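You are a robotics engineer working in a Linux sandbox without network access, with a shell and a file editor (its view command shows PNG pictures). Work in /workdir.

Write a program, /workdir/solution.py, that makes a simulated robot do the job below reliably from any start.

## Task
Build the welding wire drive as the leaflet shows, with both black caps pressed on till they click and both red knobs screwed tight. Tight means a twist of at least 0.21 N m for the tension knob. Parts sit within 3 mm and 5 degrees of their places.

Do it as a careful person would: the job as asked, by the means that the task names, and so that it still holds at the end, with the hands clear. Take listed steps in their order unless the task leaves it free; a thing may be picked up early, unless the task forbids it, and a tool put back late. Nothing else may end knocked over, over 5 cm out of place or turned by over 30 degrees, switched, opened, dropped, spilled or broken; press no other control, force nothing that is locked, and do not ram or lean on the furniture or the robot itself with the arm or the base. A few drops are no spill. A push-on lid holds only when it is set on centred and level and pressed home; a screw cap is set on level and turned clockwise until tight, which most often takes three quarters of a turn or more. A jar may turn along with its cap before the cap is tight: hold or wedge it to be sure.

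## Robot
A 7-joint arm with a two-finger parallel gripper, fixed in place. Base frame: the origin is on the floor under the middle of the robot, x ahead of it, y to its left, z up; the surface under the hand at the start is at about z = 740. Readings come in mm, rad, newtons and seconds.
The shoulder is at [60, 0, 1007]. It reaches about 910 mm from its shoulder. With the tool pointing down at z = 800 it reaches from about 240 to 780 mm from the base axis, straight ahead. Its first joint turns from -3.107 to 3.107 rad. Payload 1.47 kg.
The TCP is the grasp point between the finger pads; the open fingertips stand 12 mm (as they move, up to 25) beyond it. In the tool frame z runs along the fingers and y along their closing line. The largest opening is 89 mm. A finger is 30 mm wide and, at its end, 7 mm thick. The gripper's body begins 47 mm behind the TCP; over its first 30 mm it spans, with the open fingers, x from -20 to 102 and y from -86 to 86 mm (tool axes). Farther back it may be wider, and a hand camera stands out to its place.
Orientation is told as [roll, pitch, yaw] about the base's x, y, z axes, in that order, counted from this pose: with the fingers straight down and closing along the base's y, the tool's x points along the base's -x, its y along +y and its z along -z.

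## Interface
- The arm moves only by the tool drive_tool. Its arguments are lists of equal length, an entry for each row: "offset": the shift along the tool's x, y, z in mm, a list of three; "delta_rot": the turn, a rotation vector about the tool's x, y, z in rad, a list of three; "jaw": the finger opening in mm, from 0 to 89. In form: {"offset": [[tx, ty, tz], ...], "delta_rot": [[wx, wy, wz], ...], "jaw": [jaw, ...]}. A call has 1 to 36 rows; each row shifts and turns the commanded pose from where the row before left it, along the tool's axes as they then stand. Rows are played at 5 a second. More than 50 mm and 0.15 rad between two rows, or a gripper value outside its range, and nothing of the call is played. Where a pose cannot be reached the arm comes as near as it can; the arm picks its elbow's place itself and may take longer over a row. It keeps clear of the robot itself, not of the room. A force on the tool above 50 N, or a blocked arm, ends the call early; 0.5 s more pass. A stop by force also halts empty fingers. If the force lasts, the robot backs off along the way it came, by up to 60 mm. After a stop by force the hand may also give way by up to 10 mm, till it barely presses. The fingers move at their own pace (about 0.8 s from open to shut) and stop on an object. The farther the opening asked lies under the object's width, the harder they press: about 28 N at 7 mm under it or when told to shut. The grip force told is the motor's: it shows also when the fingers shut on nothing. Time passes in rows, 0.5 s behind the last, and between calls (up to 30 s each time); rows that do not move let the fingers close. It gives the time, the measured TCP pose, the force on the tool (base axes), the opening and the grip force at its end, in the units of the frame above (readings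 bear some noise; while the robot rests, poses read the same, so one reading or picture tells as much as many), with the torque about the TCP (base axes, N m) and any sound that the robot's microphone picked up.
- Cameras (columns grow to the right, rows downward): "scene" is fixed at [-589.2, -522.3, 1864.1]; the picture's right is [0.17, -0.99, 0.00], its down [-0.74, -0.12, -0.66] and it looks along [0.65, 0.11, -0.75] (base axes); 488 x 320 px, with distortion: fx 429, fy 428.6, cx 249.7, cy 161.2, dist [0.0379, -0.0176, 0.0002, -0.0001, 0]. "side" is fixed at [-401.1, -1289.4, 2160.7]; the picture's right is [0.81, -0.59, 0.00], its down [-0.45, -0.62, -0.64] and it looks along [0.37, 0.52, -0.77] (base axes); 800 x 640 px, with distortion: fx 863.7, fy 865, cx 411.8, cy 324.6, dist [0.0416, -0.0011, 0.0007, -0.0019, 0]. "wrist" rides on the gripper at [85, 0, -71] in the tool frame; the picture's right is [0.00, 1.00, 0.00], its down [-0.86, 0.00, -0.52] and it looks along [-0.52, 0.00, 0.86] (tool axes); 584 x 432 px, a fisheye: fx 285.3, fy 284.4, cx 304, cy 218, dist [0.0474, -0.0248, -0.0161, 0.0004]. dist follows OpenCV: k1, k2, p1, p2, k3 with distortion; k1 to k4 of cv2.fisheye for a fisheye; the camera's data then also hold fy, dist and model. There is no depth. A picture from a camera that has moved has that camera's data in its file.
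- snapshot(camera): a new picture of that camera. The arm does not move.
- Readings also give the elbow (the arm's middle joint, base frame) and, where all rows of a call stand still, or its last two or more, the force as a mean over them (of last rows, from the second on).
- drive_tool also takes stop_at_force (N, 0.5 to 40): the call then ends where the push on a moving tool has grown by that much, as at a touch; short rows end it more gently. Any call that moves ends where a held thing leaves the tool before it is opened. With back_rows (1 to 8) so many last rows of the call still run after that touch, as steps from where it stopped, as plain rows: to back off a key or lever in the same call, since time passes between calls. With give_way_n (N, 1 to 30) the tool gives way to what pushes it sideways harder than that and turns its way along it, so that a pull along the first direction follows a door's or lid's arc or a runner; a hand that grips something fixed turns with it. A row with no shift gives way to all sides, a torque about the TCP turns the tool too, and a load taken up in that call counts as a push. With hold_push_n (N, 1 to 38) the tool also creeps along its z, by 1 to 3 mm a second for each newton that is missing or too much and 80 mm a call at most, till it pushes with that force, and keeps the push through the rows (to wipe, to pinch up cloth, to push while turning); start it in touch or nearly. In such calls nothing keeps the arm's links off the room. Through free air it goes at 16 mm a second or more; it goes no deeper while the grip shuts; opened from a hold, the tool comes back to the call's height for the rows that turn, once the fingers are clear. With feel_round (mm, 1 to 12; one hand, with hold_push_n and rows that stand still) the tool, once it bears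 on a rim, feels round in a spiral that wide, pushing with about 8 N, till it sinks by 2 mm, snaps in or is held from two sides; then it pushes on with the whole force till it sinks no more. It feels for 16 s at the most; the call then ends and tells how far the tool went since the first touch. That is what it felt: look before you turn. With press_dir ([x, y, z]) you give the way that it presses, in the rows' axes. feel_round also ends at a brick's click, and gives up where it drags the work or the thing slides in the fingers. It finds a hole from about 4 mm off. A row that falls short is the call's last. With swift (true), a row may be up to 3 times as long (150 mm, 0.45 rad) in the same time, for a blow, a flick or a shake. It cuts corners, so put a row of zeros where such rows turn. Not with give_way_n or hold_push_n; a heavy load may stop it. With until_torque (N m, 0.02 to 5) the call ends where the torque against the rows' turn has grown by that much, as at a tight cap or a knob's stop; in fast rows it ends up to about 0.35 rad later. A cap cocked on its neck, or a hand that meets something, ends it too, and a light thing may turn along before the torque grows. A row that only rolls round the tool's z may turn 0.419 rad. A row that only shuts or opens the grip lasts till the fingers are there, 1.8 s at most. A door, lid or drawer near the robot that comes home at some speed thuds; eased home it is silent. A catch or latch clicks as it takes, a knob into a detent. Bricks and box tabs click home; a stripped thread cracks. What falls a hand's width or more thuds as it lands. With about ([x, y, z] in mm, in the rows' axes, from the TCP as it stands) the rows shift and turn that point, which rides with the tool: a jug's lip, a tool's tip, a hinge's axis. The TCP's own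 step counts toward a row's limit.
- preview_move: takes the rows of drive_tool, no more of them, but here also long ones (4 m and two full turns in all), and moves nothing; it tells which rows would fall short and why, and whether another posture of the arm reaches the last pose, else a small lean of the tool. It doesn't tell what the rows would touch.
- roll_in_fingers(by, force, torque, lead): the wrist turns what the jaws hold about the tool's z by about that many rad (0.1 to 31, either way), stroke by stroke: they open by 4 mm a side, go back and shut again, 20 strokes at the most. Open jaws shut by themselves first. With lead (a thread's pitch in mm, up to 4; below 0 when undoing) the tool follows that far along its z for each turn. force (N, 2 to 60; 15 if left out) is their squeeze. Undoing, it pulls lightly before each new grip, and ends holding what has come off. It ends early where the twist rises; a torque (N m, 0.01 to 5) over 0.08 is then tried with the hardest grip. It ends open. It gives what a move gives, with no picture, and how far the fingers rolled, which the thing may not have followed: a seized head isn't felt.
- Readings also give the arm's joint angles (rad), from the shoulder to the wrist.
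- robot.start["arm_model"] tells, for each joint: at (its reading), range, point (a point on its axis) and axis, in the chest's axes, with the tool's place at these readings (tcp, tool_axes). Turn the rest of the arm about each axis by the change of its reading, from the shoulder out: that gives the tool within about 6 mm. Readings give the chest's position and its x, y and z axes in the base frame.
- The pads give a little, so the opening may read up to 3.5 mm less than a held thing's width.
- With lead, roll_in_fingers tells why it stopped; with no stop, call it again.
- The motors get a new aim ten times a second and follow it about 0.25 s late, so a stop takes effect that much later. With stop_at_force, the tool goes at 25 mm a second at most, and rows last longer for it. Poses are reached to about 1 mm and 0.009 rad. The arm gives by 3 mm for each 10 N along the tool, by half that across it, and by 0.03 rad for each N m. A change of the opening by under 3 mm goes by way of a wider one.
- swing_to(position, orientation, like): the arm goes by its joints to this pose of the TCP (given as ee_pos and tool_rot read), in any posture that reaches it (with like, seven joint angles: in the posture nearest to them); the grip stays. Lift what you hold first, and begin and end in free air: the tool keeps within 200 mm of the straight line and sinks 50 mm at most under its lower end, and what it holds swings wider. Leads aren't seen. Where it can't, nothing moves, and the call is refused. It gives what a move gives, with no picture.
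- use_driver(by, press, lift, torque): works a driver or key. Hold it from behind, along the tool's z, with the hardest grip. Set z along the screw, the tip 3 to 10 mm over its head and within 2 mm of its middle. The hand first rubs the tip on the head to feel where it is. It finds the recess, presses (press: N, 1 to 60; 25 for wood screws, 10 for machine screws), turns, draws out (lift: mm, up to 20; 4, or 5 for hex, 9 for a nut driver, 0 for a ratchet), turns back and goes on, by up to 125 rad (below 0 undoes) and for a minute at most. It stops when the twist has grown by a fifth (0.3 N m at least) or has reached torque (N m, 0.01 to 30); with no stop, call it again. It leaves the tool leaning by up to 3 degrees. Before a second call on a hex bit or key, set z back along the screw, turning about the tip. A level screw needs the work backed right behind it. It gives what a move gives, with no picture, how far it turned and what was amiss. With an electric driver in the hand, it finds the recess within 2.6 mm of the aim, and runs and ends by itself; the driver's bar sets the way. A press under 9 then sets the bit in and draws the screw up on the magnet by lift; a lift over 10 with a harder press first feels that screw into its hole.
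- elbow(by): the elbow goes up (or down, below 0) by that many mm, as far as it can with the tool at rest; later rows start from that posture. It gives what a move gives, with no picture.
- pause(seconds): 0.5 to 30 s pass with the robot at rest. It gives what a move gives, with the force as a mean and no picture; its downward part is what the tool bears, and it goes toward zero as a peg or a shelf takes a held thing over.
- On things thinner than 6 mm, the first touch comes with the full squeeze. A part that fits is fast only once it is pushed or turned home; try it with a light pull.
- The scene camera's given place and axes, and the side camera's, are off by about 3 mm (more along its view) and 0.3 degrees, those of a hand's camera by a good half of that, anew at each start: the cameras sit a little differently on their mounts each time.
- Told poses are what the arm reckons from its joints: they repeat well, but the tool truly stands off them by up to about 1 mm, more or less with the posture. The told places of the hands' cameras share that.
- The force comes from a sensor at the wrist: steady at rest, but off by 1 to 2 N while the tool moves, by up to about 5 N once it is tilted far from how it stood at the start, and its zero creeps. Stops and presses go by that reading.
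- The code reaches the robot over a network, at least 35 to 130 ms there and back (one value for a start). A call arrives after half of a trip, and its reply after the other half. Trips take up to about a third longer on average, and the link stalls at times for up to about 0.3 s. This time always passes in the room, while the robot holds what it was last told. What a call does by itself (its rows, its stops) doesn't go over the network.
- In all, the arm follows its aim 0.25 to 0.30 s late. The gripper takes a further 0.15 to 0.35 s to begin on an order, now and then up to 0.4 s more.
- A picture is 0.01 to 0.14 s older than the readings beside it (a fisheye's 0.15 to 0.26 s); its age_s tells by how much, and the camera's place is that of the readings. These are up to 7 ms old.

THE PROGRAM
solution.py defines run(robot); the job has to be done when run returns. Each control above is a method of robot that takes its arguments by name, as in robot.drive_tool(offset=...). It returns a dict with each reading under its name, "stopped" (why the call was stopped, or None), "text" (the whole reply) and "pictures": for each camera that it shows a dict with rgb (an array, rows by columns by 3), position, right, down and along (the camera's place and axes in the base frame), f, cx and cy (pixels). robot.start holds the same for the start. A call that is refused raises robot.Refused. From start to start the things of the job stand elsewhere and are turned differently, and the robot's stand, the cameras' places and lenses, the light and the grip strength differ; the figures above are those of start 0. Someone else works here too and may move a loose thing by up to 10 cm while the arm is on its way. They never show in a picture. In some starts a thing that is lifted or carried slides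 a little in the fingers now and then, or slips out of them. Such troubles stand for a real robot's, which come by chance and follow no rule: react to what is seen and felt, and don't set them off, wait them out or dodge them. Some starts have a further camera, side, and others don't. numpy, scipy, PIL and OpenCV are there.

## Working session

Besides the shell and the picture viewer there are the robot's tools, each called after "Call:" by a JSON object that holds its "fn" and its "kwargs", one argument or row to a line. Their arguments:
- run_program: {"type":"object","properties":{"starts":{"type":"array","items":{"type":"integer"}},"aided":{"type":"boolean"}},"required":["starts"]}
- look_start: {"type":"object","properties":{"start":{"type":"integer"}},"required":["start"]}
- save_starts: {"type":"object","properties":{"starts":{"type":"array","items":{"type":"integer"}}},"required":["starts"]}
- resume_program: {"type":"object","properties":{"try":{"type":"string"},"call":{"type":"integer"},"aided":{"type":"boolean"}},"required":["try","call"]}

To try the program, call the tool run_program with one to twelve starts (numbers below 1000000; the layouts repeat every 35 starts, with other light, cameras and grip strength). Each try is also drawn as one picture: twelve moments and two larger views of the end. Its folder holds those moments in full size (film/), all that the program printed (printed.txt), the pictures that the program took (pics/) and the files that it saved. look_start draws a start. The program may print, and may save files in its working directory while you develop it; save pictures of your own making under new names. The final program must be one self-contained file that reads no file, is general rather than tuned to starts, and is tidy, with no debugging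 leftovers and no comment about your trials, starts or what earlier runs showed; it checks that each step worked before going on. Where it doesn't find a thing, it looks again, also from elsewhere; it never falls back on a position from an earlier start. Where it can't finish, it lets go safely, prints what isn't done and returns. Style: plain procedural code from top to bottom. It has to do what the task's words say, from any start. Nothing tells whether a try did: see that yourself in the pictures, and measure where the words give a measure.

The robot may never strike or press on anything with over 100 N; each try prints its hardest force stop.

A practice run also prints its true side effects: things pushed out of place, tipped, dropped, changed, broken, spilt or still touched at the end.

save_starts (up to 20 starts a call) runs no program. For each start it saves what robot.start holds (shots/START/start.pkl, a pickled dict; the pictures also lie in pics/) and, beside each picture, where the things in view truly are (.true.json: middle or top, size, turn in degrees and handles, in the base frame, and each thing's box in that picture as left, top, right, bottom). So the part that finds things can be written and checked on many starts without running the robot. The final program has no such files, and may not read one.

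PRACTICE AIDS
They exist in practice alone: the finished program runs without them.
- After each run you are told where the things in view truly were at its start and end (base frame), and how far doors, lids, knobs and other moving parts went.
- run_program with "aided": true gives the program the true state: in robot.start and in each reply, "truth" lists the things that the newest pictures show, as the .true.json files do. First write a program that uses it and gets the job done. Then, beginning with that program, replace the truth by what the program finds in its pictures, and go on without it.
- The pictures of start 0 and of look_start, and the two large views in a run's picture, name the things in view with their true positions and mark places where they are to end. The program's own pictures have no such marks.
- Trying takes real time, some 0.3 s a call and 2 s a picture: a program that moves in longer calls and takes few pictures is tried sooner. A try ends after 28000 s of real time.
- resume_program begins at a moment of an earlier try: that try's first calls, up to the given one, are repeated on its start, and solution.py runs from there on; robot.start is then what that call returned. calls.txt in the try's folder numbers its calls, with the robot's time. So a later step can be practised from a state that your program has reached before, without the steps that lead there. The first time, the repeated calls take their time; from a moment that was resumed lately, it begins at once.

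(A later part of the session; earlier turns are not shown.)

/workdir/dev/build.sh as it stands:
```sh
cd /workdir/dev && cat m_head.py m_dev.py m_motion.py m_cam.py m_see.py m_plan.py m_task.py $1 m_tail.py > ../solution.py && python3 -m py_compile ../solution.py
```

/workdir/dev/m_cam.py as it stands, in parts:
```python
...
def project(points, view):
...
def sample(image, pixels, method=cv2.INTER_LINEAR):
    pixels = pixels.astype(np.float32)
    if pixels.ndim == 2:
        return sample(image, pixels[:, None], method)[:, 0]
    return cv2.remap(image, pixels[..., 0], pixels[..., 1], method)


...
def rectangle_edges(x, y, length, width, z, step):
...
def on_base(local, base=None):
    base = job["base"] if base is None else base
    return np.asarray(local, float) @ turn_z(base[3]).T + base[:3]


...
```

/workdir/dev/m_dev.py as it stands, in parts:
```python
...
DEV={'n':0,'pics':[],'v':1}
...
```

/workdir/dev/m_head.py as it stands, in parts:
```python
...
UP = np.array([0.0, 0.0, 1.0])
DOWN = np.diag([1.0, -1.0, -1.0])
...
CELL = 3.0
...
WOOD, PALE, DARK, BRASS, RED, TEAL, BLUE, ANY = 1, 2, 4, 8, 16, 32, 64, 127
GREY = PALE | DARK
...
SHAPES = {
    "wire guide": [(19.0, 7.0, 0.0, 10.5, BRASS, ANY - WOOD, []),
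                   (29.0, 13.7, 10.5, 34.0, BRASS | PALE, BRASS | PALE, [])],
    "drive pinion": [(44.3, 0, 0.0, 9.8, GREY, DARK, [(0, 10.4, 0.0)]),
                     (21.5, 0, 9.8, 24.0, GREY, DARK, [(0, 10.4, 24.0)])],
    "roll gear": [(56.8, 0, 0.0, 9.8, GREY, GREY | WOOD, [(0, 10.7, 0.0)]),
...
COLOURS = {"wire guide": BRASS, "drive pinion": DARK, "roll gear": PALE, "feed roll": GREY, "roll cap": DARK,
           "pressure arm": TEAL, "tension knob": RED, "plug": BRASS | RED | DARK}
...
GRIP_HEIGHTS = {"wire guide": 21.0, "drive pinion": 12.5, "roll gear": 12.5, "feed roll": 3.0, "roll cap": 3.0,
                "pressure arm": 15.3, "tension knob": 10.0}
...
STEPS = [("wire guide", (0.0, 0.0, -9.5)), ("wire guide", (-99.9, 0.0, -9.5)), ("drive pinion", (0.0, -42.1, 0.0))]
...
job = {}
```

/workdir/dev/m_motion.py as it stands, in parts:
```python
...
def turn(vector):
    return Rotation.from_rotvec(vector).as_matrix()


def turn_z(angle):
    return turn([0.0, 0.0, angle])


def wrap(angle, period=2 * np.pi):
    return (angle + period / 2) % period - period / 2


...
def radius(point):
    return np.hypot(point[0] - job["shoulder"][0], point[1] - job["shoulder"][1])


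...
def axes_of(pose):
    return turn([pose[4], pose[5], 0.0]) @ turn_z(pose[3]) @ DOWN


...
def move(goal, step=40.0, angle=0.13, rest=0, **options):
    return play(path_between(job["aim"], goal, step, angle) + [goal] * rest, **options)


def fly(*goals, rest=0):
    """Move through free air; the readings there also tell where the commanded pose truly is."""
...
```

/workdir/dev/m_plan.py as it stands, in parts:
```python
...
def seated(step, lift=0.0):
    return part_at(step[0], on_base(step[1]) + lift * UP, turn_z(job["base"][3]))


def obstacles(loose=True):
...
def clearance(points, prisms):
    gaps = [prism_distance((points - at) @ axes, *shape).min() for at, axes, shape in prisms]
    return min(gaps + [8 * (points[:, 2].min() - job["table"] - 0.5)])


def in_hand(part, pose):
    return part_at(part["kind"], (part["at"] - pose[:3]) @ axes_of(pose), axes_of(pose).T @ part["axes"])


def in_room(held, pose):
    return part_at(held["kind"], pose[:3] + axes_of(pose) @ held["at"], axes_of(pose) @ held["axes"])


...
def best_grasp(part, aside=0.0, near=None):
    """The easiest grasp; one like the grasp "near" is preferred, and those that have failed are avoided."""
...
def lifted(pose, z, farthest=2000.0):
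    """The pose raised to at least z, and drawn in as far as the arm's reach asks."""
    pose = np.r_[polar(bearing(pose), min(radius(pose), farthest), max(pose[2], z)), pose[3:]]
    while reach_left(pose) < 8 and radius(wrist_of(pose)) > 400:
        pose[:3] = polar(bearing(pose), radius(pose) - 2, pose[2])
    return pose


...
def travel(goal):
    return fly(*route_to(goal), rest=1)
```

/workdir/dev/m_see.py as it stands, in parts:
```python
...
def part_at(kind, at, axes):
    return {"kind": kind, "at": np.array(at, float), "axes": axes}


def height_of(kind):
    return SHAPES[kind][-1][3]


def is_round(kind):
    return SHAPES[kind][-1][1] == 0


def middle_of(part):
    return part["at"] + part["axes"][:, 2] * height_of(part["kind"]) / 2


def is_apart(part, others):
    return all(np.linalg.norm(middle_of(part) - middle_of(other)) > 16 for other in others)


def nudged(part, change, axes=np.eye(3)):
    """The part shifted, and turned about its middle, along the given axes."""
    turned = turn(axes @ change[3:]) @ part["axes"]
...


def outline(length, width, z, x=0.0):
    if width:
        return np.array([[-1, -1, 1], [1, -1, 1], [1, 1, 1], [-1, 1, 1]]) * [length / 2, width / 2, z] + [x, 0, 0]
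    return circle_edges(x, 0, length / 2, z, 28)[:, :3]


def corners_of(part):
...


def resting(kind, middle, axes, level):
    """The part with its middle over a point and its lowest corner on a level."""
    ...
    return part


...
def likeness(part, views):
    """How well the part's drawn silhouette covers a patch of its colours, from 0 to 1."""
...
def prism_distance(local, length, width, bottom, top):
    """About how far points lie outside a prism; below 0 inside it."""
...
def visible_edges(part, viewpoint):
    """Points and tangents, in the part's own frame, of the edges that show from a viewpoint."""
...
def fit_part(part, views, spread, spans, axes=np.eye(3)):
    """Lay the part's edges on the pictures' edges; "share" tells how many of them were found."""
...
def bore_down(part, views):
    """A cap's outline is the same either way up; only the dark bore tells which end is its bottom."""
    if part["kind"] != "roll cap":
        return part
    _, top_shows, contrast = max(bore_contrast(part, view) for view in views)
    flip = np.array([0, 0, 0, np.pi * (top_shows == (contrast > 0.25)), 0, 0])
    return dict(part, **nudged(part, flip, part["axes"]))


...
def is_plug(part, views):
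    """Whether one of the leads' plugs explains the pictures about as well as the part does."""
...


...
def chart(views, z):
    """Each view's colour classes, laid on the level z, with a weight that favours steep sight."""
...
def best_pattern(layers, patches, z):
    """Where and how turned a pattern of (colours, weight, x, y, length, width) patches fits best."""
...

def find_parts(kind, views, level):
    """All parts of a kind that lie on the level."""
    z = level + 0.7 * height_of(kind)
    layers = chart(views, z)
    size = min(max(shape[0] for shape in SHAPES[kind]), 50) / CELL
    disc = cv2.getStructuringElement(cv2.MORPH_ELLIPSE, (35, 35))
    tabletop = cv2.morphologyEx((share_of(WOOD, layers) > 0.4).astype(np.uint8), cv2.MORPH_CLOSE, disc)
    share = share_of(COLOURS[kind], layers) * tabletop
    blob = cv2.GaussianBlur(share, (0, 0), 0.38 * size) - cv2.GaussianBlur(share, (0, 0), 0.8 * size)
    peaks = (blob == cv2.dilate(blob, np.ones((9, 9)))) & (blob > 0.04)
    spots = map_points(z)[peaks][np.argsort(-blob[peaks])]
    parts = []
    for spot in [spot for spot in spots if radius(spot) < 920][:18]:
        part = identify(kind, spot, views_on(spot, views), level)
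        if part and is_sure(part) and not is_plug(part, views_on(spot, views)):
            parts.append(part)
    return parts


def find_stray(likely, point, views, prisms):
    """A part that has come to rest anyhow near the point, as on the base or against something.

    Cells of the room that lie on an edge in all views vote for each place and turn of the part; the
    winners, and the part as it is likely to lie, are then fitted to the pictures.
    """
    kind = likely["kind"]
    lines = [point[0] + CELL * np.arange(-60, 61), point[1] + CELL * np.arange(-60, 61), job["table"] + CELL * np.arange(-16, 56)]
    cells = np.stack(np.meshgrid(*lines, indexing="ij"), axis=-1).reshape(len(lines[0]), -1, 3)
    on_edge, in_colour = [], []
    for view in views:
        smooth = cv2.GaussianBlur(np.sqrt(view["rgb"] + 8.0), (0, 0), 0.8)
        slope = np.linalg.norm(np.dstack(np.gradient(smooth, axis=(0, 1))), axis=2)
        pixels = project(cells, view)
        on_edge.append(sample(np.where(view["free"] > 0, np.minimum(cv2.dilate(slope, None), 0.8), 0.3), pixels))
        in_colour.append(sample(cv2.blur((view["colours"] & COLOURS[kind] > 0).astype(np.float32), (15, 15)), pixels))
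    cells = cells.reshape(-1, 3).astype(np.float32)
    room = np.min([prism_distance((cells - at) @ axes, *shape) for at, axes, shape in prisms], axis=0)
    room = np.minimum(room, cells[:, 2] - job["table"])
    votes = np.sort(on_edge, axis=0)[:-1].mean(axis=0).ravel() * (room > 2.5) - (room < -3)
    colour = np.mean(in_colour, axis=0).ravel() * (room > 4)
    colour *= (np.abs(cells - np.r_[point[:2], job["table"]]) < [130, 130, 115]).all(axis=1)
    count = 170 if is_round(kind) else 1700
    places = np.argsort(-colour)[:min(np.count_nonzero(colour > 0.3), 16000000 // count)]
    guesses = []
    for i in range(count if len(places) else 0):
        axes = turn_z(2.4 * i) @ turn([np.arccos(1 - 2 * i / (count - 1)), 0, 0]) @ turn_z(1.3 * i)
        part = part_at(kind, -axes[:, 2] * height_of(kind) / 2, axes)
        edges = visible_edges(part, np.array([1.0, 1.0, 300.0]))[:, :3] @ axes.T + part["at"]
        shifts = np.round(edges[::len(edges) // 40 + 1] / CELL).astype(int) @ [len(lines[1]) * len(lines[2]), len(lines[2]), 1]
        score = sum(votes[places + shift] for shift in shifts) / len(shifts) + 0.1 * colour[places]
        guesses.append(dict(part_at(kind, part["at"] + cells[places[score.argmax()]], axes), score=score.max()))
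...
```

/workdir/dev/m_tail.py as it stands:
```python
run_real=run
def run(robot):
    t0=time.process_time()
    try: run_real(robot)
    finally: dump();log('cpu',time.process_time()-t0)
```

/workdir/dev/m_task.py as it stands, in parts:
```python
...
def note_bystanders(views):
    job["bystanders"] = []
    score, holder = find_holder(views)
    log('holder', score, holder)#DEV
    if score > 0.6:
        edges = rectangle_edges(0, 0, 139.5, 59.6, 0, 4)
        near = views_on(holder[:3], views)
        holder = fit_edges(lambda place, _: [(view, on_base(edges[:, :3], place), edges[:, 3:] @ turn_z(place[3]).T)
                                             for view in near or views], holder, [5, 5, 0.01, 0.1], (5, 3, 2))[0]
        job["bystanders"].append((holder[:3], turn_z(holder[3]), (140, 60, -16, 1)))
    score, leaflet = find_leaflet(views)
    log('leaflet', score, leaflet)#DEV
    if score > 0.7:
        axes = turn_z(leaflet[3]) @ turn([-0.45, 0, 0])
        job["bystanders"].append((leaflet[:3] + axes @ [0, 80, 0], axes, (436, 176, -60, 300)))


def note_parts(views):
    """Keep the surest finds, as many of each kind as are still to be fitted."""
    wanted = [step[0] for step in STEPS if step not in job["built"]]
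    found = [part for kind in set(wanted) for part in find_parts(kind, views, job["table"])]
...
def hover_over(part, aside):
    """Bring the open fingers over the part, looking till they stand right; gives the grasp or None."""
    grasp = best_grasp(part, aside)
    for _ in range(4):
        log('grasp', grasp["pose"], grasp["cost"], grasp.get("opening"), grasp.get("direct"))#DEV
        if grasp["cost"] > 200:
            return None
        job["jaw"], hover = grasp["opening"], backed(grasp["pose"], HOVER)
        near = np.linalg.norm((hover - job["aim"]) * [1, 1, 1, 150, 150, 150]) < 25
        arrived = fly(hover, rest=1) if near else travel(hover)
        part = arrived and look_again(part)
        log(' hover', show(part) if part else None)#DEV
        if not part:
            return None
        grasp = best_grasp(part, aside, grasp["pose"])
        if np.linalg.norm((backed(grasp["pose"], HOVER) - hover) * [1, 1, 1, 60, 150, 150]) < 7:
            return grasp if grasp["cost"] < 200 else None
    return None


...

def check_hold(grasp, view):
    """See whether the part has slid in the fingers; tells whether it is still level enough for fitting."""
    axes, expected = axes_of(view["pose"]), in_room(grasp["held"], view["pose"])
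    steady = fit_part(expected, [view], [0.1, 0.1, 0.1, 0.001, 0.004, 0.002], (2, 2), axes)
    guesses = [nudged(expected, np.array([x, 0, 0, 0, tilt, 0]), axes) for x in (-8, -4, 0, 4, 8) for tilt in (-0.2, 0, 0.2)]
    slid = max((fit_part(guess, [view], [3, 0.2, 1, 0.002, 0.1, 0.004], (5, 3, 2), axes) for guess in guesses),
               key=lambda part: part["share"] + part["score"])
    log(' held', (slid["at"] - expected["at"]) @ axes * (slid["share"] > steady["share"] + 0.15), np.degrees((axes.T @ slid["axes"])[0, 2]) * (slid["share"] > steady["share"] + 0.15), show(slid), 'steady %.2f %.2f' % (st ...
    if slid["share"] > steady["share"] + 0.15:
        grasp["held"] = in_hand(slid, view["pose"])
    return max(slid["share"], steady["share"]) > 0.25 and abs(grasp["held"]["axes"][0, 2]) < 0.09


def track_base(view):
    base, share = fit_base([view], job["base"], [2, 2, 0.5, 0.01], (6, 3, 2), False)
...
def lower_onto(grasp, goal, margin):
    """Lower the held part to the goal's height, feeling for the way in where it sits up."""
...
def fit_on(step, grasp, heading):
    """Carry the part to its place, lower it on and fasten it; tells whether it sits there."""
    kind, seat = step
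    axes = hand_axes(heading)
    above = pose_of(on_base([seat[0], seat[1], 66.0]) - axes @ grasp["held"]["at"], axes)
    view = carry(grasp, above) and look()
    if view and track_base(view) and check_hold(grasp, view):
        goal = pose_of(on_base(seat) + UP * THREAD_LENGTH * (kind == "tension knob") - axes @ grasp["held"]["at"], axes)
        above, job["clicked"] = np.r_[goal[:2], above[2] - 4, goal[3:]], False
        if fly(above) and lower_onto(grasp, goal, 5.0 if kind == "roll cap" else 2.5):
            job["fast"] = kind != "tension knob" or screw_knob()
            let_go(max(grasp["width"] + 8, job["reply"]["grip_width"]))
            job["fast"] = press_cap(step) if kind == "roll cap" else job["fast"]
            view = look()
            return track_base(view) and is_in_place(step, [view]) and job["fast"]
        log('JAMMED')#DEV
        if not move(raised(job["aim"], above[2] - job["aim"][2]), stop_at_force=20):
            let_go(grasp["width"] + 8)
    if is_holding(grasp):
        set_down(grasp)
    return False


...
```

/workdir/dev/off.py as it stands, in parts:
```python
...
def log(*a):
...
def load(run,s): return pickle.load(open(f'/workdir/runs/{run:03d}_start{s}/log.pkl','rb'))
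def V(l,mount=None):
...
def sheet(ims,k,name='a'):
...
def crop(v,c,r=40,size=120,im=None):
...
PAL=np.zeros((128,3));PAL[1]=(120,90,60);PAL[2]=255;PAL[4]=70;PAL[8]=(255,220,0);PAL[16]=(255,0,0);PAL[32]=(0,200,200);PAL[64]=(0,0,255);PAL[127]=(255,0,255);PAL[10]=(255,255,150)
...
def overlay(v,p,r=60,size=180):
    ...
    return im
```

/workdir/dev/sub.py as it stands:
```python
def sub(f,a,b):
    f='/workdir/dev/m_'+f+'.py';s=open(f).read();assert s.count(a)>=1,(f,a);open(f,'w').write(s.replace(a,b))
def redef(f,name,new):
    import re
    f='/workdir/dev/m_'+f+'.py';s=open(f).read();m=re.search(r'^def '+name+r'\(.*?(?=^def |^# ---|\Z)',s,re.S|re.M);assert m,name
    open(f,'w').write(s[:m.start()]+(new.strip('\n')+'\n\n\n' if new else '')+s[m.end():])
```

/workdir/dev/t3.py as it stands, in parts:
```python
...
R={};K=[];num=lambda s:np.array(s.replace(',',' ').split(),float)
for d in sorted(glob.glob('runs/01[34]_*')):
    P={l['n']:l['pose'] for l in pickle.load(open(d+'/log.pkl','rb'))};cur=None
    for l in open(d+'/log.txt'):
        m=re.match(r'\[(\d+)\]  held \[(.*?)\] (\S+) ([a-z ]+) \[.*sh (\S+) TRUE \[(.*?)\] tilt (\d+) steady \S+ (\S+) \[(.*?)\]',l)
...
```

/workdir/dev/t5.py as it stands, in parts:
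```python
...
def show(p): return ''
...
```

View /workdir/v/a.png

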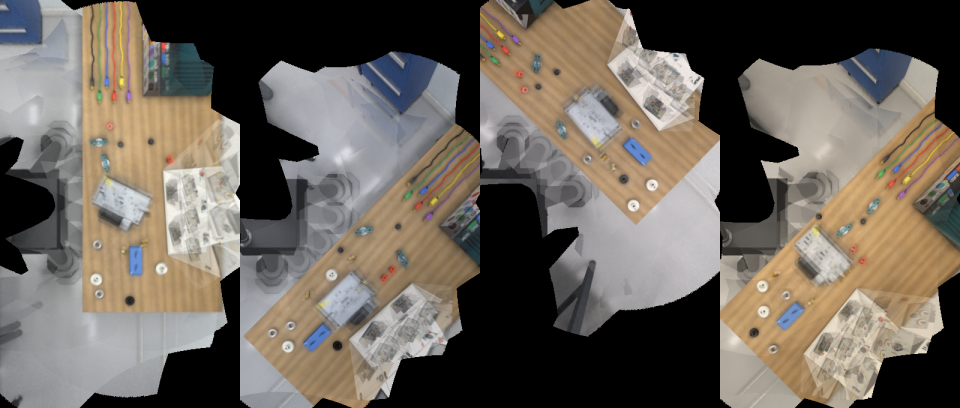

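```bash
cd /workdir && python3 - <<'E'
exec(open('dev/sub.py').read())
sub('see','''def find_parts(''','''def find_welder(views):
    """The welding machine's near front corner; the machine stands toward its own +x and -y."""
    patches = [(TEAL, 0.35, 90, -40, 90, 60), (DARK | TEAL, 0.2, 60, -8, 120, 14), (GREY, 0.15, 8, -40, 14, 80),
               (WOOD, 0.2, 60, 8, 120, 14), (WOOD, 0.1, -8, -30, 14, 60)]
    return best_pattern(chart(views, job["table"]), patches, job["table"])


def find_parts(''')
sub('task','''(436, 176, -60, 300)))
''','''(436, 176, -60, 300)))
    score, corner = find_welder(views)
    log('welder', score, corner)#DEV
    if score > 0.72:
        job["bystanders"].append((on_base([200, -120, 0], corner), turn_z(corner[3]), (420, 260, 0, 350)))
''')
redef('task','check_hold','''
def check_hold(grasp, view):
    """See whether the part has plainly slid in the fingers; tells whether it is still level enough for fitting."""
    axes, expected = axes_of(view["pose"]), in_room(grasp["held"], view["pose"])
    steady = fit_part(expected, [view], [0.3, 0.2, 0.3, 0.002, 0.01, 0.004], (3, 2), axes)
    guesses = [nudged(expected, np.array([x, 0, 0, 0, tilt, 0]), axes) for x in (-8, -4, 0, 4, 8) for tilt in (-0.2, 0, 0.2)]
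    slid = max((fit_part(guess, [view], [3, 0.2, 3, 0.002, 0.1, 0.004], (5, 3, 2), axes) for guess in guesses),
               key=lambda part: part["share"] + part["score"])
    plain = slid["share"] > steady["share"] + 0.2 and slid["score"] > steady["score"] + 0.04
    log(' held', (slid["at"] - expected["at"]) @ axes * plain, np.degrees((axes.T @ slid["axes"])[0, 2]) * plain, show(slid), 'steady %.2f %.2f' % (steady["score"], steady["share"]), (middle_of(slid) - middle_of(expected)).round(1))#DEV
    if plain and np.linalg.norm(slid["at"] - expected["at"]) > 2.5:
        grasp["held"] = in_hand(slid, view["pose"])
    return max(slid["share"], steady["share"]) > 0.25 and abs(grasp["held"]["axes"][0, 2]) < 0.09
''')
sub('task','lower_onto(grasp, goal, 5.0 if kind == "roll cap" else 2.5)','lower_onto(grasp, goal, {"roll cap": 5.0, "tension knob": 1.0}.get(kind, 2.5))')
sub('task','''        arrived = fly(hover, rest=1) if near else travel(hover)
''','''        if grasp["direct"] or near:
            arrived = fly(hover, rest=1) if near else travel(hover)
        else:
            arrived = travel(lifted(hover, job["table"] + 150)) and move(hover, rest=1, stop_at_force=10)
''')
sub('see','''    on_edge, in_colour = [], []
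''','''    on_edge, in_colour, own = [], [], COLOURS[kind] | SHAPES[kind][0][5] & WOOD * (kind == "roll gear")
''')
sub('see','''COLOURS[kind] | SHAPES[kind][0][5] & WOOD * (kind == "roll gear")''','''PALE | WOOD if kind == "roll gear" else COLOURS[kind]''')
sub('see','(view["colours"] & COLOURS[kind] > 0).astype(np.float32), (15, 15)','(view["colours"] & own > 0).astype(np.float32), (15, 15)')
sub('see','16000000 // count','40000000 // count')
E
cat > dev/t4.py <<'E'
exec(open('/workdir/dev/off.py').read());exec(open('/workdir/dev/m_task.py').read())
if sys.argv[1]=='w':
    for name,S,mount,base,table,T in pickle.load(open('/tmp/surveys.pkl','rb')):
        job.update(base=base,built=[],table=table);sc,c=find_welder([V(l,mount) for l in S]);print('%.2f r%.0f a%.0f;'%(sc,radius(c),np.degrees(c[3])),end=' ')
    sys.exit()
job.update(parts=[],bystanders=[]);L=load(14,17);h=[l for l in L if l['tag']=='look_again'][-1];A=[l for l in L if l['tag']=='look_around' and l['n']>280];job.update(base=h['base'],table=h['table'],built=STEPS[:4])
for i in (0,8,12):
    vs=[V(l) for l in A[i:i+4]];pt=np.mean([v['at']+v['axes'][:,2]*(v['at'][2]-775)/-v['axes'][2,2] for v in vs],0);t0=time.time()
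    p=find_stray(seated(STEPS[4]),pt,vs,obstacles());print(p and (middle_of(p),p['axes'][2,2].round(2),'%.2f %.2f'%(p['score'],p['share'])),round(time.time()-t0))
    if p: g=best_grasp(dict(p,stray=True));print(g['cost'],g['width'],round(time.time()-t0))
E
(python3 dev/t4.py w > /tmp/a.txt 2>&1 &  python3 dev/t4.py 1 > /tmp/b.txt 2>&1; wait); cat /tmp/a.txt /tmp/b.txt
```

```text
0.75 r895 a44; 0.51 r621 a56; 0.75 r874 a312; 0.83 r884 a356; 0.71 r920 a316; 0.76 r803 a0; 0.74 r760 a44; 0.81 r893 a44; 0.75 r880 a0; 0.52 r959 a48; 0.70 r912 a316; 0.52 r503 a140; 0.77 r941 a24; 0.52 r959 a52; 0.75 r940 a24; 0.85 r879 a0; 0.80 r906 a316; 0.52 r960 a52; 0.67 r895 a48; 0.88 r941 a0; 0.88 r879 a0; 0.57 r886 a44; None 7
(array([593.32, 440.55, 767.91]), np.float64(0.09), '0.61 0.44') 5
20.477749754607736 56.8 5
None 5
```

```bash
cd /workdir && cat > dev/t4.py <<'E'
exec(open('/workdir/dev/off.py').read());exec(open('/workdir/dev/m_task.py').read())
job.update(parts=[],bystanders=[]);L=load(14,17);h=[l for l in L if l['tag']=='look_again'][-1];A=[l for l in L if l['tag']=='look_around' and l['n']>280];job.update(base=h['base'],table=h['table'],built=STEPS[:4])
vs=[V(l) for l in A[:4]];c=np.array([490,328,799.]);F=[];fp=fit_part
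def fit_part(*a): p=fp(*a);F.append(p);return p
p=find_stray(seated(STEPS[4]),c,vs,obstacles())
sh=lambda p:print((middle_of(p)-c).round(),p['axes'][2,2].round(2),'%.2f %.2f'%(p['score'],p['share']),round(clearance(corners_of(p)+3*UP,obstacles()),1))
for p in sorted(F,key=lambda p:-p['share'])[:3]: sh(p)
G=[]
for a in range(24):
    ax=turn_z(a*np.pi/12)@turn([np.radians(117),0,0]);G.append(fp(part_at('roll gear',c-ax[:,2]*12.5,ax),vs,[5,5,5,.3,.3,.3],(5,3,2,2)))
p=max(G,key=lambda p:p['share']);sh(p);sheet([overlay(v,p,70,160) for v in vs]+[crop(vs[0],c,70,160,PAL[vs[0]['colours']])],5)
E
python3 dev/t4.py
```

```text
[-55. -67.  14.] -0.7 0.47 0.35 -0.8
[-51. -72.   7.] -0.85 0.50 0.34 -4.1
[-51. -87.  21.] 0.88 0.53 0.34 3.2
[-1. -0. -1.] -0.46 0.41 0.62 -2.3
```

View /workdir/v/a.png

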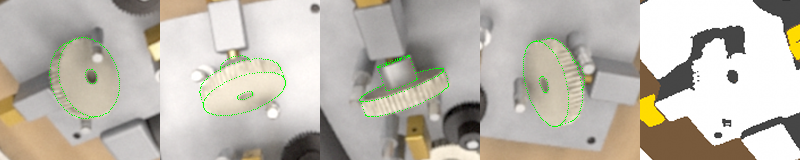

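```bash
cd /workdir && python3 - <<'E'
exec(open('dev/sub.py').read())
redef('see','find_stray','''
def stray_guesses(kind, point, views, prisms):
    """Likely poses of a part near the point: cells of the room that lie on an edge in the views vote for them."""
    lines = [point[0] + CELL * np.arange(-60, 61), point[1] + CELL * np.arange(-60, 61), job["table"] + CELL * np.arange(-16, 56)]
    cells = np.stack(np.meshgrid(*lines, indexing="ij"), axis=-1).reshape(len(lines[0]), -1, 3)
    on_edge, in_colour = [], []
    for view in views:
        smooth = cv2.GaussianBlur(np.sqrt(view["rgb"] + 8.0), (0, 0), 0.8)
        slope = np.linalg.norm(np.dstack(np.gradient(smooth, axis=(0, 1))), axis=2)
        pixels, own = project(cells, view), view["colours"] & COLOURS[kind] > 0
        if kind == "roll gear":
            tint = smooth[..., 0] / smooth[..., 2]
            own &= tint > np.percentile(tint[view["colours"] & GREY > 0], 40) + 0.03
        on_edge.append(sample(np.where(view["free"] > 0, np.minimum(cv2.dilate(slope, None), 0.6), 0.2), pixels))
        in_colour.append(sample(cv2.blur(own.astype(np.float32), (15, 15)), pixels))
    cells = cells.reshape(-1, 3).astype(np.float32)
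    room = np.min([prism_distance((cells - at) @ axes, *shape) for at, axes, shape in prisms], axis=0)
    room = np.minimum(room, cells[:, 2] - job["table"])
    votes = np.sort(on_edge, axis=0)[:-1].mean(axis=0).ravel() * (room > 2.5) - 0.5 * (room < -3)
    colour = np.mean(in_colour, axis=0).ravel() * (room > -7)
    colour *= (np.abs(cells - np.r_[point[:2], job["table"]]) < [130, 130, 115]).all(axis=1) & (cells[:, 2] > job["table"])
    count = 170 if is_round(kind) else 1700
    places = np.argsort(-colour)[:min(np.count_nonzero(colour > 0.3), 30000000 // count)]
    guesses = []
    for i in range(count if len(places) else 0):
        axes = turn_z(2.4 * i) @ turn([np.arccos(1 - 2 * i / (count - 1)), 0, 0]) @ turn_z(1.3 * i)
        part = part_at(kind, -axes[:, 2] * height_of(kind) / 2, axes)
        edges = visible_edges(part, np.array([1.0, 1.0, 300.0]))[:, :3] @ axes.T + part["at"]
        shifts = np.round(edges[::len(edges) // 40 + 1] / CELL).astype(int) @ [len(lines[1]) * len(lines[2]), len(lines[2]), 1]
        score = sum(votes[places + shift] for shift in shifts) / len(shifts) + 0.1 * colour[places]
        for _ in range(3):
            middle = cells[places[score.argmax()]]
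            guesses.append(dict(part_at(kind, part["at"] + middle, axes), score=score.max()))
            score[np.abs(cells[places] - middle).max(axis=1) < 20] = -1
    return sorted(guesses, key=lambda part: part["score"], reverse=True)[:400]


def find_stray(likely, point, views, prisms):
    """A part that has come to rest anyhow near the point, as on the base or against something."""
    guesses, chosen = stray_guesses(likely["kind"], point, views, prisms), [likely]
    for guess in sorted(guesses, key=lambda part: part["score"] + 0.5 * likeness(part, views), reverse=True):
        if len(chosen) < 40 and sum(not is_apart(guess, [other]) for other in chosen) < 10:
            chosen.append(guess)
    fitted = [fit_part(part, views, [5, 5, 5, 0.3, 0.3, 0.3], (5, 3, 2, 2)) for part in chosen]
    known = [other for other in job["parts"] + [seated(step) for step in job["built"]] if other["kind"] == likely["kind"]]
    fitted = [part for part in fitted if part["share"] > 0.43 and is_apart(part, known)
              and clearance(corners_of(part) + 3 * UP, prisms) > -5]
    best = max(fitted, key=lambda part: part["share"] + part["score"], default=None)
    return None if best is None or is_plug(best, views) else bore_down(best, views)
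''')
sub('see','np.percentile(tint[view["colours"] & GREY > 0], 40)','np.percentile(np.append(tint[view["colours"] & GREY > 0], 1.0), 40)')
E
cat > dev/t4.py <<'E'
exec(open('/workdir/dev/off.py').read());exec(open('/workdir/dev/m_task.py').read())
import re
C=[]
for d in sorted(glob.glob('runs/01[34]_*')):
    last=None
    for l in open(d+'/log.txt'):
        m=re.match(r'\[(\d+)\] ===== (.*) \d+$',l)
        if m: st=eval(m[2])
        m=re.match(r'\[(\d+)\] STRAY',l)
        if m and (st!=last or 'None' in l): C.append((d,int(m[1]),st));last=st
for d,n,st in C[int(sys.argv[1])::2]:
    L=pickle.load(open(d+'/log.pkl','rb'));A=[l for l in L if l['tag']=='look_around' and l['n']<=n][-4:];k=st[0];job.update(base=A[0]['base'],table=A[0]['table'],built=STEPS[:STEPS.index(st)],parts=[])
    note_bystanders([V(l,A[0]['mount']) for l in L[:20] if l['tag']=='sweep']);vs=[V(l) for l in A];pt=np.mean([v['at']+v['axes'][:,2]*(v['at'][2]-775)/-v['axes'][2,2] for v in vs],0)
    T=list({tuple(t['centre']):t for l in A for t in l['truth'] if t['name'] in GRIP_HEIGHTS}.values())
    job['parts']=[resting(t['name'],np.array(t['centre']),turn_z(np.radians(t['yaw'])),job['table']) for t in T if t['tilt']==0 and t['centre'][2]<760 and t['name']!=k]
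    T=[t for t in T if t['name']==k and all(np.linalg.norm(t['centre']-middle_of(seated(s)))>4 for s in job['built'])];near=[t for t in T if np.abs(t['centre']-pt).max()<125]
    p=find_stray(seated(st),pt,vs,obstacles())
    if p: t=min(T or [dict(centre=[0,0,0],tilt=0)],key=lambda t:np.linalg.norm(t['centre']-middle_of(p)));e=np.linalg.norm(t['centre']-middle_of(p));ti=np.degrees(np.arccos(p['axes'][2,2]));print('%s %.2f %.2f'%(k[-4:],p['score'],p['share'])+(' WRONG %s:%d e%.0f tilt %d/%d'%(d[5:],n,e,ti,t['tilt']) if e>5 or abs(ti-t['tilt'])>15 else ''),end='; ',flush=True)
    else: print(k[-4:],'MISS %s:%d %s'%(d[5:],n,near[0]['centre'][2]) if near else 'none',end='; ',flush=True)
E
(timeout 570 python3 dev/t4.py 0 > /tmp/a.txt 2>&1 & timeout 570 python3 dev/t4.py 1 > /tmp/b.txt 2>&1; wait); cat /tmp/a.txt /tmp/b.txt; cp dev/t4.py dev/strays.py; cp dev/t3.py dev/held.py
```

```text
gear 0.97 0.77;  arm 0.75 0.48; knob 0.87 0.54; gear 0.44 0.53 WRONG 013_start7:133 e14 tilt 81/99; uide 0.87 0.78; uide none; uide none; uide none; roll 0.35 0.86; uide 0.87 0.70;  arm none; gear MISS 014_start17:304 799.0; gear MISS 014_start17:362 799.0; knob MISS 014_start19:489 755.0; knob none; nion 0.69 0.55; roll 0.42 0.47 WRONG 014_start20:327 e8 tilt 74/90;  cap 0.68 0.57; knob 0.88 0.69; uide 0.76 0.76;  cap 0.67 0.60; gear 0.85 0.87; gear 0.99 0.93; uide none; uide none; uide none; knob 0.80 0.61;  arm 0.94 0.86;  arm 0.92 0.91; gear 0.51 0.68; gear none; gear MISS 014_start17:391 799.0; knob none; knob MISS 014_start19:585 755.0; roll 0.25 0.53 WRONG 014_start20:264 e10 tilt 132/55;  arm 0.74 0.74;  arm 0.93 0.77; gear 0.65 0.75; 
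```

```bash
cd /workdir && cat > dev/t4.py <<'E'
exec(open('/workdir/dev/off.py').read());exec(open('/workdir/dev/m_task.py').read())
import re
src=re.search(r'^def stray_guesses.*?(?=^def )',open('dev/m_see.py').read(),re.S|re.M)[0]
VAR=[[('dilate(slope, None), 0.6','dilate(slope, np.ones((5, 5))), 0.4'),('170 if','400 if')],[('dilate(slope, None), 0.6','dilate(slope, np.ones((5, 5))), 0.4'),('170 if','400 if'),('0.1 * colour','0.25 * colour'),('0.5 * (room < -3)','0.2 * (room < -3)')]][int(sys.argv[1])]
for a,b in VAR: src=src.replace(a,b)
exec(src)
for r,s,n,i,c in((14,17,304,4,[490,328,799]),(14,17,362,4,[490,328,799]),(13,7,133,3,None),(14,20,327,6,None),(14,20,264,5,None),(14,19,489,12,[610,-516,755])):
    L=load(r,s);A=[l for l in L if l['tag']=='look_around' and l['n']<=n][-4:];k=STEPS[i][0];job.update(base=A[0]['base'],table=A[0]['table'],built=STEPS[:i],parts=[])
    note_bystanders([V(l,A[0]['mount']) for l in L[:20] if l['tag']=='sweep']);vs=[V(l) for l in A];pt=np.mean([v['at']+v['axes'][:,2]*(v['at'][2]-775)/-v['axes'][2,2] for v in vs],0)
    t=max([t for l in A for t in l['truth'] if t['name']==k],key=lambda t:t['tilt']%180);c=np.array(t['centre'])
    G=stray_guesses(k,pt,vs,obstacles());ok=[j for j,g in enumerate(G) if np.linalg.norm(middle_of(g)-c)<6];G2=sorted(G,key=lambda g:-g['score']-.5*likeness(g,vs));ok2=[j for j,g in enumerate(G2) if np.linalg.norm(middle_of(g)-c)<6]
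    F=[fit_part(G[j],vs,[5,5,5,.3,.3,.3],(5,3,2,2)) for j in ok[:5]];p=max(F,key=lambda p:p['share'],default=None)
    print(s,k,ok[:3],ok2[:3],p and '%.2f %.2f clear %.1f plug %s'%(p['score'],p['share'],clearance(corners_of(p)+3*UP,obstacles()),is_plug(p,vs)),flush=True)
E
(timeout 570 python3 dev/t4.py 0 > /tmp/a.txt 2>&1 & timeout 570 python3 dev/t4.py 1 > /tmp/b.txt 2>&1; wait); cat /tmp/a.txt /tmp/b.txt
```

```text
17 roll gear [226, 240, 379] [298, 316, 342] 0.41 0.48 clear -1.5 plug False
17 roll gear [12, 88, 246] [268, 279, 359] 0.37 0.38 clear -2.2 plug False
7 roll gear [1, 14, 31] [2, 56, 81] 0.46 0.69 clear 0.2 plug False
20 feed roll [4, 9, 10] [1, 3, 4] 0.23 0.38 clear 13.4 plug False
20 feed roll [5, 8, 9] [7, 8, 10] 0.25 0.41 clear -2.3 plug False
19 tension knob [] [] None
17 roll gear [] [] None
17 roll gear [] [] None
7 roll gear [] [] None
20 feed roll [115, 138, 158] [145, 187, 190] 0.23 0.38 clear 13.4 plug False
20 feed roll [5, 7, 8] [6, 7, 9] 0.25 0.41 clear -2.3 plug False
19 tension knob [] [] None
```

```bash
cd /workdir && cat > dev/t3.py <<'E'
exec(open('/workdir/dev/off.py').read());exec(open('/workdir/dev/m_task.py').read())
ims=[]
for r,s,n,i in((14,17,304,4),(13,7,133,3),(14,20,327,6),(14,19,489,12)):
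    L=load(r,s);A=[l for l in L if l['tag']=='look_around' and l['n']<=n][-4:];k=STEPS[i][0];job.update(base=A[0]['base'],table=A[0]['table'],built=STEPS[:i],parts=[])
    c=np.array(max([t for l in A for t in l['truth'] if t['name']==k],key=lambda t:t['tilt']%180)['centre']);v=V(A[1])
    if 'gear' in k:
        sm=cv2.GaussianBlur(np.sqrt(v['rgb']+8),(0,0),.8);tint=sm[...,0]/sm[...,2];ref=np.percentile(tint[v['colours']&GREY>0],40);ims.append(np.dstack([crop(v,c,120,200,(128+(tint-ref)*1500).astype(np.float32))]*3))
    elif s==20: ims.append(crop(v,c,60,200))
    else:
        note_bystanders([V(l,A[0]['mount']) for l in L[:20] if l['tag']=='sweep']);im=v['rgb'].astype(np.uint8).copy();at,ax,sh=job['bystanders'][-1]
        for q in project(rectangle_edges(0,0,sh[0],sh[1],0,5)[:,:3]@ax.T+at,v): cv2.circle(im,tuple(int(x) for x in q),2,(255,0,255),-1)
        ims.append(crop(v,c,140,200,im));print(c-at,[l['pose'][:3].round() for l in A][1])
sheet(ims,4)
E
python3 dev/t3.py
```

```text
[-370.38  155.84   14.4 ] [ 597. -504.  891.]
```

View /workdir/v/a.png

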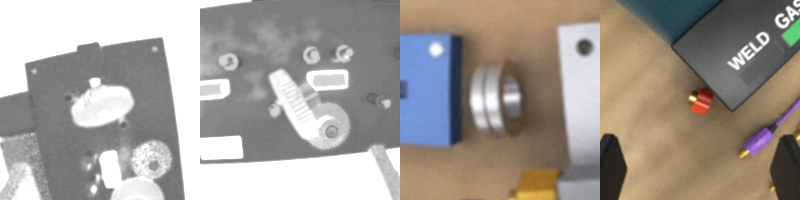

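```bash
cd /workdir && python3 - <<'E'
exec(open('dev/sub.py').read())
sub('see','dilate(slope, None), 0.6), 0.2)','dilate(slope, np.ones((5, 5))), 0.4), 0.15)')
sub('see','170 if','400 if')
sub('see','def stray_guesses(kind, point, views, prisms):','def stray_guesses(kind, point, views, prisms, known):')
sub('see','''    count = 400''','''    for other in known:
        colour *= np.linalg.norm((cells - middle_of(other)) * [1, 1, 0.5 if is_round(kind) else 2], axis=1) > 25
    count = 400''')
sub('see','''    known = [other for other in job["parts"] + [seated(step) for step in job["built"]] if other["kind"] == likely["kind"]]
''','')
sub('see','''    guesses, chosen = stray_guesses(likely["kind"], point, views, prisms), [likely]
    for guess in sorted(guesses, key=lambda part: part["score"] + 0.5 * likeness(part, views), reverse=True):''','''    kind, chosen = likely["kind"], [likely]
    known = [other for other in job["parts"] + [seated(step) for step in job["built"]] if other["kind"] == kind]
    guesses, weight = stray_guesses(kind, point, views, prisms, known), 0.0 if COLOURS[kind] & PALE else 0.3
    for guess in sorted(guesses, key=lambda part: part["score"] + weight * likeness(part, views), reverse=True):''')
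sub('see','''(5, 3, 2, 2)) for part in chosen]
''','''(7, 5, 3, 2)) for part in chosen]
    fitted = [fit_part(part, views, [5, 5, 5, 0.3, 0.3, 0.3], (5, 3, 2, 2))
              for part in sorted(fitted, key=lambda part: part["share"] + part["score"])[-10:]]
''')
sub('see','''[(TEAL, 0.35, 90, -40, 90, 60), (DARK | TEAL, 0.2, 60, -8, 120, 14), (GREY, 0.15, 8, -40, 14, 80),
               (WOOD, 0.2, 60, 8, 120, 14), (WOOD, 0.1, -8, -30, 14, 60)]''','''[(TEAL, 0.2, 120, -40, 120, 60), (DARK | TEAL, 0.2, 60, -8, 120, 14), (GREY | TEAL, 0.15, 8, -40, 14, 80),
               (WOOD, 0.2, 60, 8, 120, 14), (WOOD, 0.25, -8, -20, 14, 40)]''')
sub('task','if score > 0.72:','if score > 0.76:')
E
cat > dev/t4.py <<'E'
exec(open('/workdir/dev/off.py').read());exec(open('/workdir/dev/m_task.py').read())
ims=[]
for d in sorted(glob.glob('runs/01[1234]_*')):
    L=pickle.load(open(d+'/log.pkl','rb'));h=[l for l in L if l['tag'] in('pick_up','look_again')][0];vs=[V(l,h['mount']) for l in L if l['tag']=='sweep' and l['n']<h['n']];job.update(base=h['base'],table=h['table']);sc,c=find_welder(vs)
    pl=[t for l in L[:20] for t in l['truth'] if t['name']=='green plug'];o=((c[:3]-pl[0]['centre'])@turn_z(np.radians(pl[0]['yaw'])))[:2].round().astype(int).tolist()+[int(np.degrees(wrap(c[3]-np.radians(pl[0]['yaw']))))] if pl else ''
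    print('%.2f r%.0f'%(sc,radius(c)),*o,end='; ',flush=True)
E
(python3 dev/t4.py > /tmp/c.txt 2>&1; timeout 500 python3 dev/strays.py 0 > /tmp/a.txt 2>&1) & timeout 570 python3 dev/strays.py 1 > /tmp/b.txt 2>&1; wait; cat /tmp/c.txt; echo; cat /tmp/a.txt /tmp/b.txt
```

```text
0.81 r742 219 -5 0; 0.63 r429 -37 488 -81; 0.81 r811 220 -11 0; 0.84 r872 310 -1 -8; 0.80 r920 216 -12 0; 0.82 r763 217 -8 0; 0.79 r712 220 -7 0; 0.87 r891 218 -10 0; 0.80 r836 220 -10 0; 0.67 r959 214 -9 3; 0.80 r912 220 -11 0; 0.67 r960 213 -11 6; 0.80 r820 218 -7 0; 0.67 r959; 0.79 r820 218 -7 0; 0.89 r837 218 -12 0; 0.88 r874 216 -11 0; 0.67 r962 212 -15 11; 0.79 r851 221 -8 0; 0.93 r907 219 -10 0; 0.90 r834 219 -11 0; 0.71 r887 217 -12 3; 0.82 r783 221 -13 0; 0.76 r887 221 -9 0; 0.91 r881 219 -11 0; 0.80 r815 221 -7 0; 0.82 r762 218 -10 0; 0.77 r849 218 -8 0; 0.79 r820 218 -7 0; 0.78 r779 217 -6 0; 
gear 0.97 0.77;  arm 0.62 0.45 WRONG 013_start2:306 e13 tilt 5/12; knob 0.87 0.54; gear 0.46 0.69; uide 0.86 0.75; uide none; uide none; uide none; roll 0.35 0.86 WRONG 014_start14:201 e1 tilt 145/36; uide 0.86 0.70;  arm none; gear 0.41 0.50 WRONG 014_start17:304 e16 tilt 62/117; gear 0.37 0.43; knob MISS 014_start19:489 755.0; knob none; nion 0.69 0.56; roll 0.22 0.44;  cap 0.68 0.57; knob 0.88 0.68; uide 0.76 0.77;  cap 0.67 0.61; gear MISS 013_start6:273 761.0; gear 0.99 0.93; uide none; uide none; uide none; knob 0.82 0.48 WRONG 014_start12:355 e8 tilt 89/90;  arm 0.95 0.86;  arm 0.92 0.91; gear 0.51 0.67; gear none; gear 0.41 0.51 WRONG 014_start17:391 e16 tilt 62/117; knob none; knob MISS 014_start19:585 755.0; roll 0.28 0.51 WRONG 014_start20:264 e19 tilt 114/55;  arm 0.74 0.74;  arm 0.93 0.77; gear 0.65 0.75; 
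```

```bash
cd /workdir && python3 - <<'E'
exec(open('dev/sub.py').read())
sub('task','if score > 0.76:','if score > 0.73:')
sub('see','''        on_edge.append(sample(np.where(view["free"] > 0, np.minimum(cv2.dilate(slope, np.ones((5, 5))), 0.4), 0.15), pixels))''','''        edge = sum(np.minimum(cv2.dilate(slope, np.ones((size, size))), most) for size, most in ((3, 0.7), (5, 0.4))) / 2
        on_edge.append(sample(np.where(view["free"] > 0, edge, 0.18), pixels))''')
redef('see','find_stray','''
def find_stray(likely, point, views, prisms):
    """A part that has come to rest anyhow near the point, as on the base or against something."""
    kind, chosen = likely["kind"], [likely]
    known = [other for other in job["parts"] + [seated(step) for step in job["built"]] if other["kind"] == kind]
    guesses = stray_guesses(kind, point, views, prisms, known)
    for guess in sorted(guesses, key=lambda part: part["score"] + 0.3 * likeness(part, views), reverse=True):
        if len(chosen) < 130 and sum(not is_apart(guess, [other]) for other in chosen) < 25:
            chosen.append(guess)
    for spans in ((6, 4, 3), (6, 4, 3, 2), (3, 2, 2)):
        fitted = [fit_part(part, views, [5, 5, 5, 0.3, 0.3, 0.3], spans) for part in chosen]
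        fitted = [part for part in fitted if is_apart(part, known) and clearance(corners_of(part) + 4 * UP, prisms) > -5]
        fitted = sorted(fitted, key=lambda part: part["share"] + 0.5 * part["score"], reverse=True)[:8]
        chosen = fitted + [flipped(part) for part in fitted]
    if not fitted or fitted[0]["share"] < 0.43 or is_plug(fitted[0], views):
        return None
    return bore_down(fitted[0], views)
''')
sub('see','''def outline(''','''def flipped(part):
    """The part turned over in such a way that its widest prism stays where it is."""
    _, _, bottom, top, *_ = max(SHAPES[part["kind"]])
    return dict(part, at=part["at"] + part["axes"][:, 2] * (bottom + top), axes=part["axes"] @ DOWN)


def outline(''')
sub('see','''    flip = np.array([0, 0, 0, np.pi * (top_shows == (contrast > 0.25)), 0, 0])
    return dict(part, **nudged(part, flip, part["axes"]))''','''    return flipped(part) if top_shows == (contrast > 0.25) else part''')
E
timeout 575 python3 dev/strays.py 0 > /tmp/a.txt 2>&1 & timeout 575 python3 dev/strays.py 1 > /tmp/b.txt 2>&1; wait; cat /tmp/a.txt /tmp/b.txt | tr ';' '\n' | grep -E "WRONG|MISS|Error"; cat /tmp/a.txt /tmp/b.txt | tr ';' '\n' | wc -l
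```

```text
 uide 0.47 0.46 WRONG 013_start8:532 e349 tilt 3/90
 knob MISS 014_start19:489 755.0
 roll 0.40 0.54 WRONG 014_start20:327 e6 tilt 85/90
 knob MISS 014_start19:585 755.0
 roll 0.26 0.66 WRONG 014_start20:264 e0 tilt 123/55
38
```

```bash
cd /workdir && python3 - <<'E'
exec(open('dev/sub.py').read())
sub('see','if not fitted or fitted[0]["share"] < 0.43 or is_plug(fitted[0], views):','if not fitted or fitted[0]["share"] < (0.43 if fitted[0]["score"] > 0.6 else 0.51) or is_plug(fitted[0], views):')
sub('task','(420, 260, 0, 350)','(406, 246, 0, 350)')
E
sh dev/build.sh
```

```text
(no output)
```

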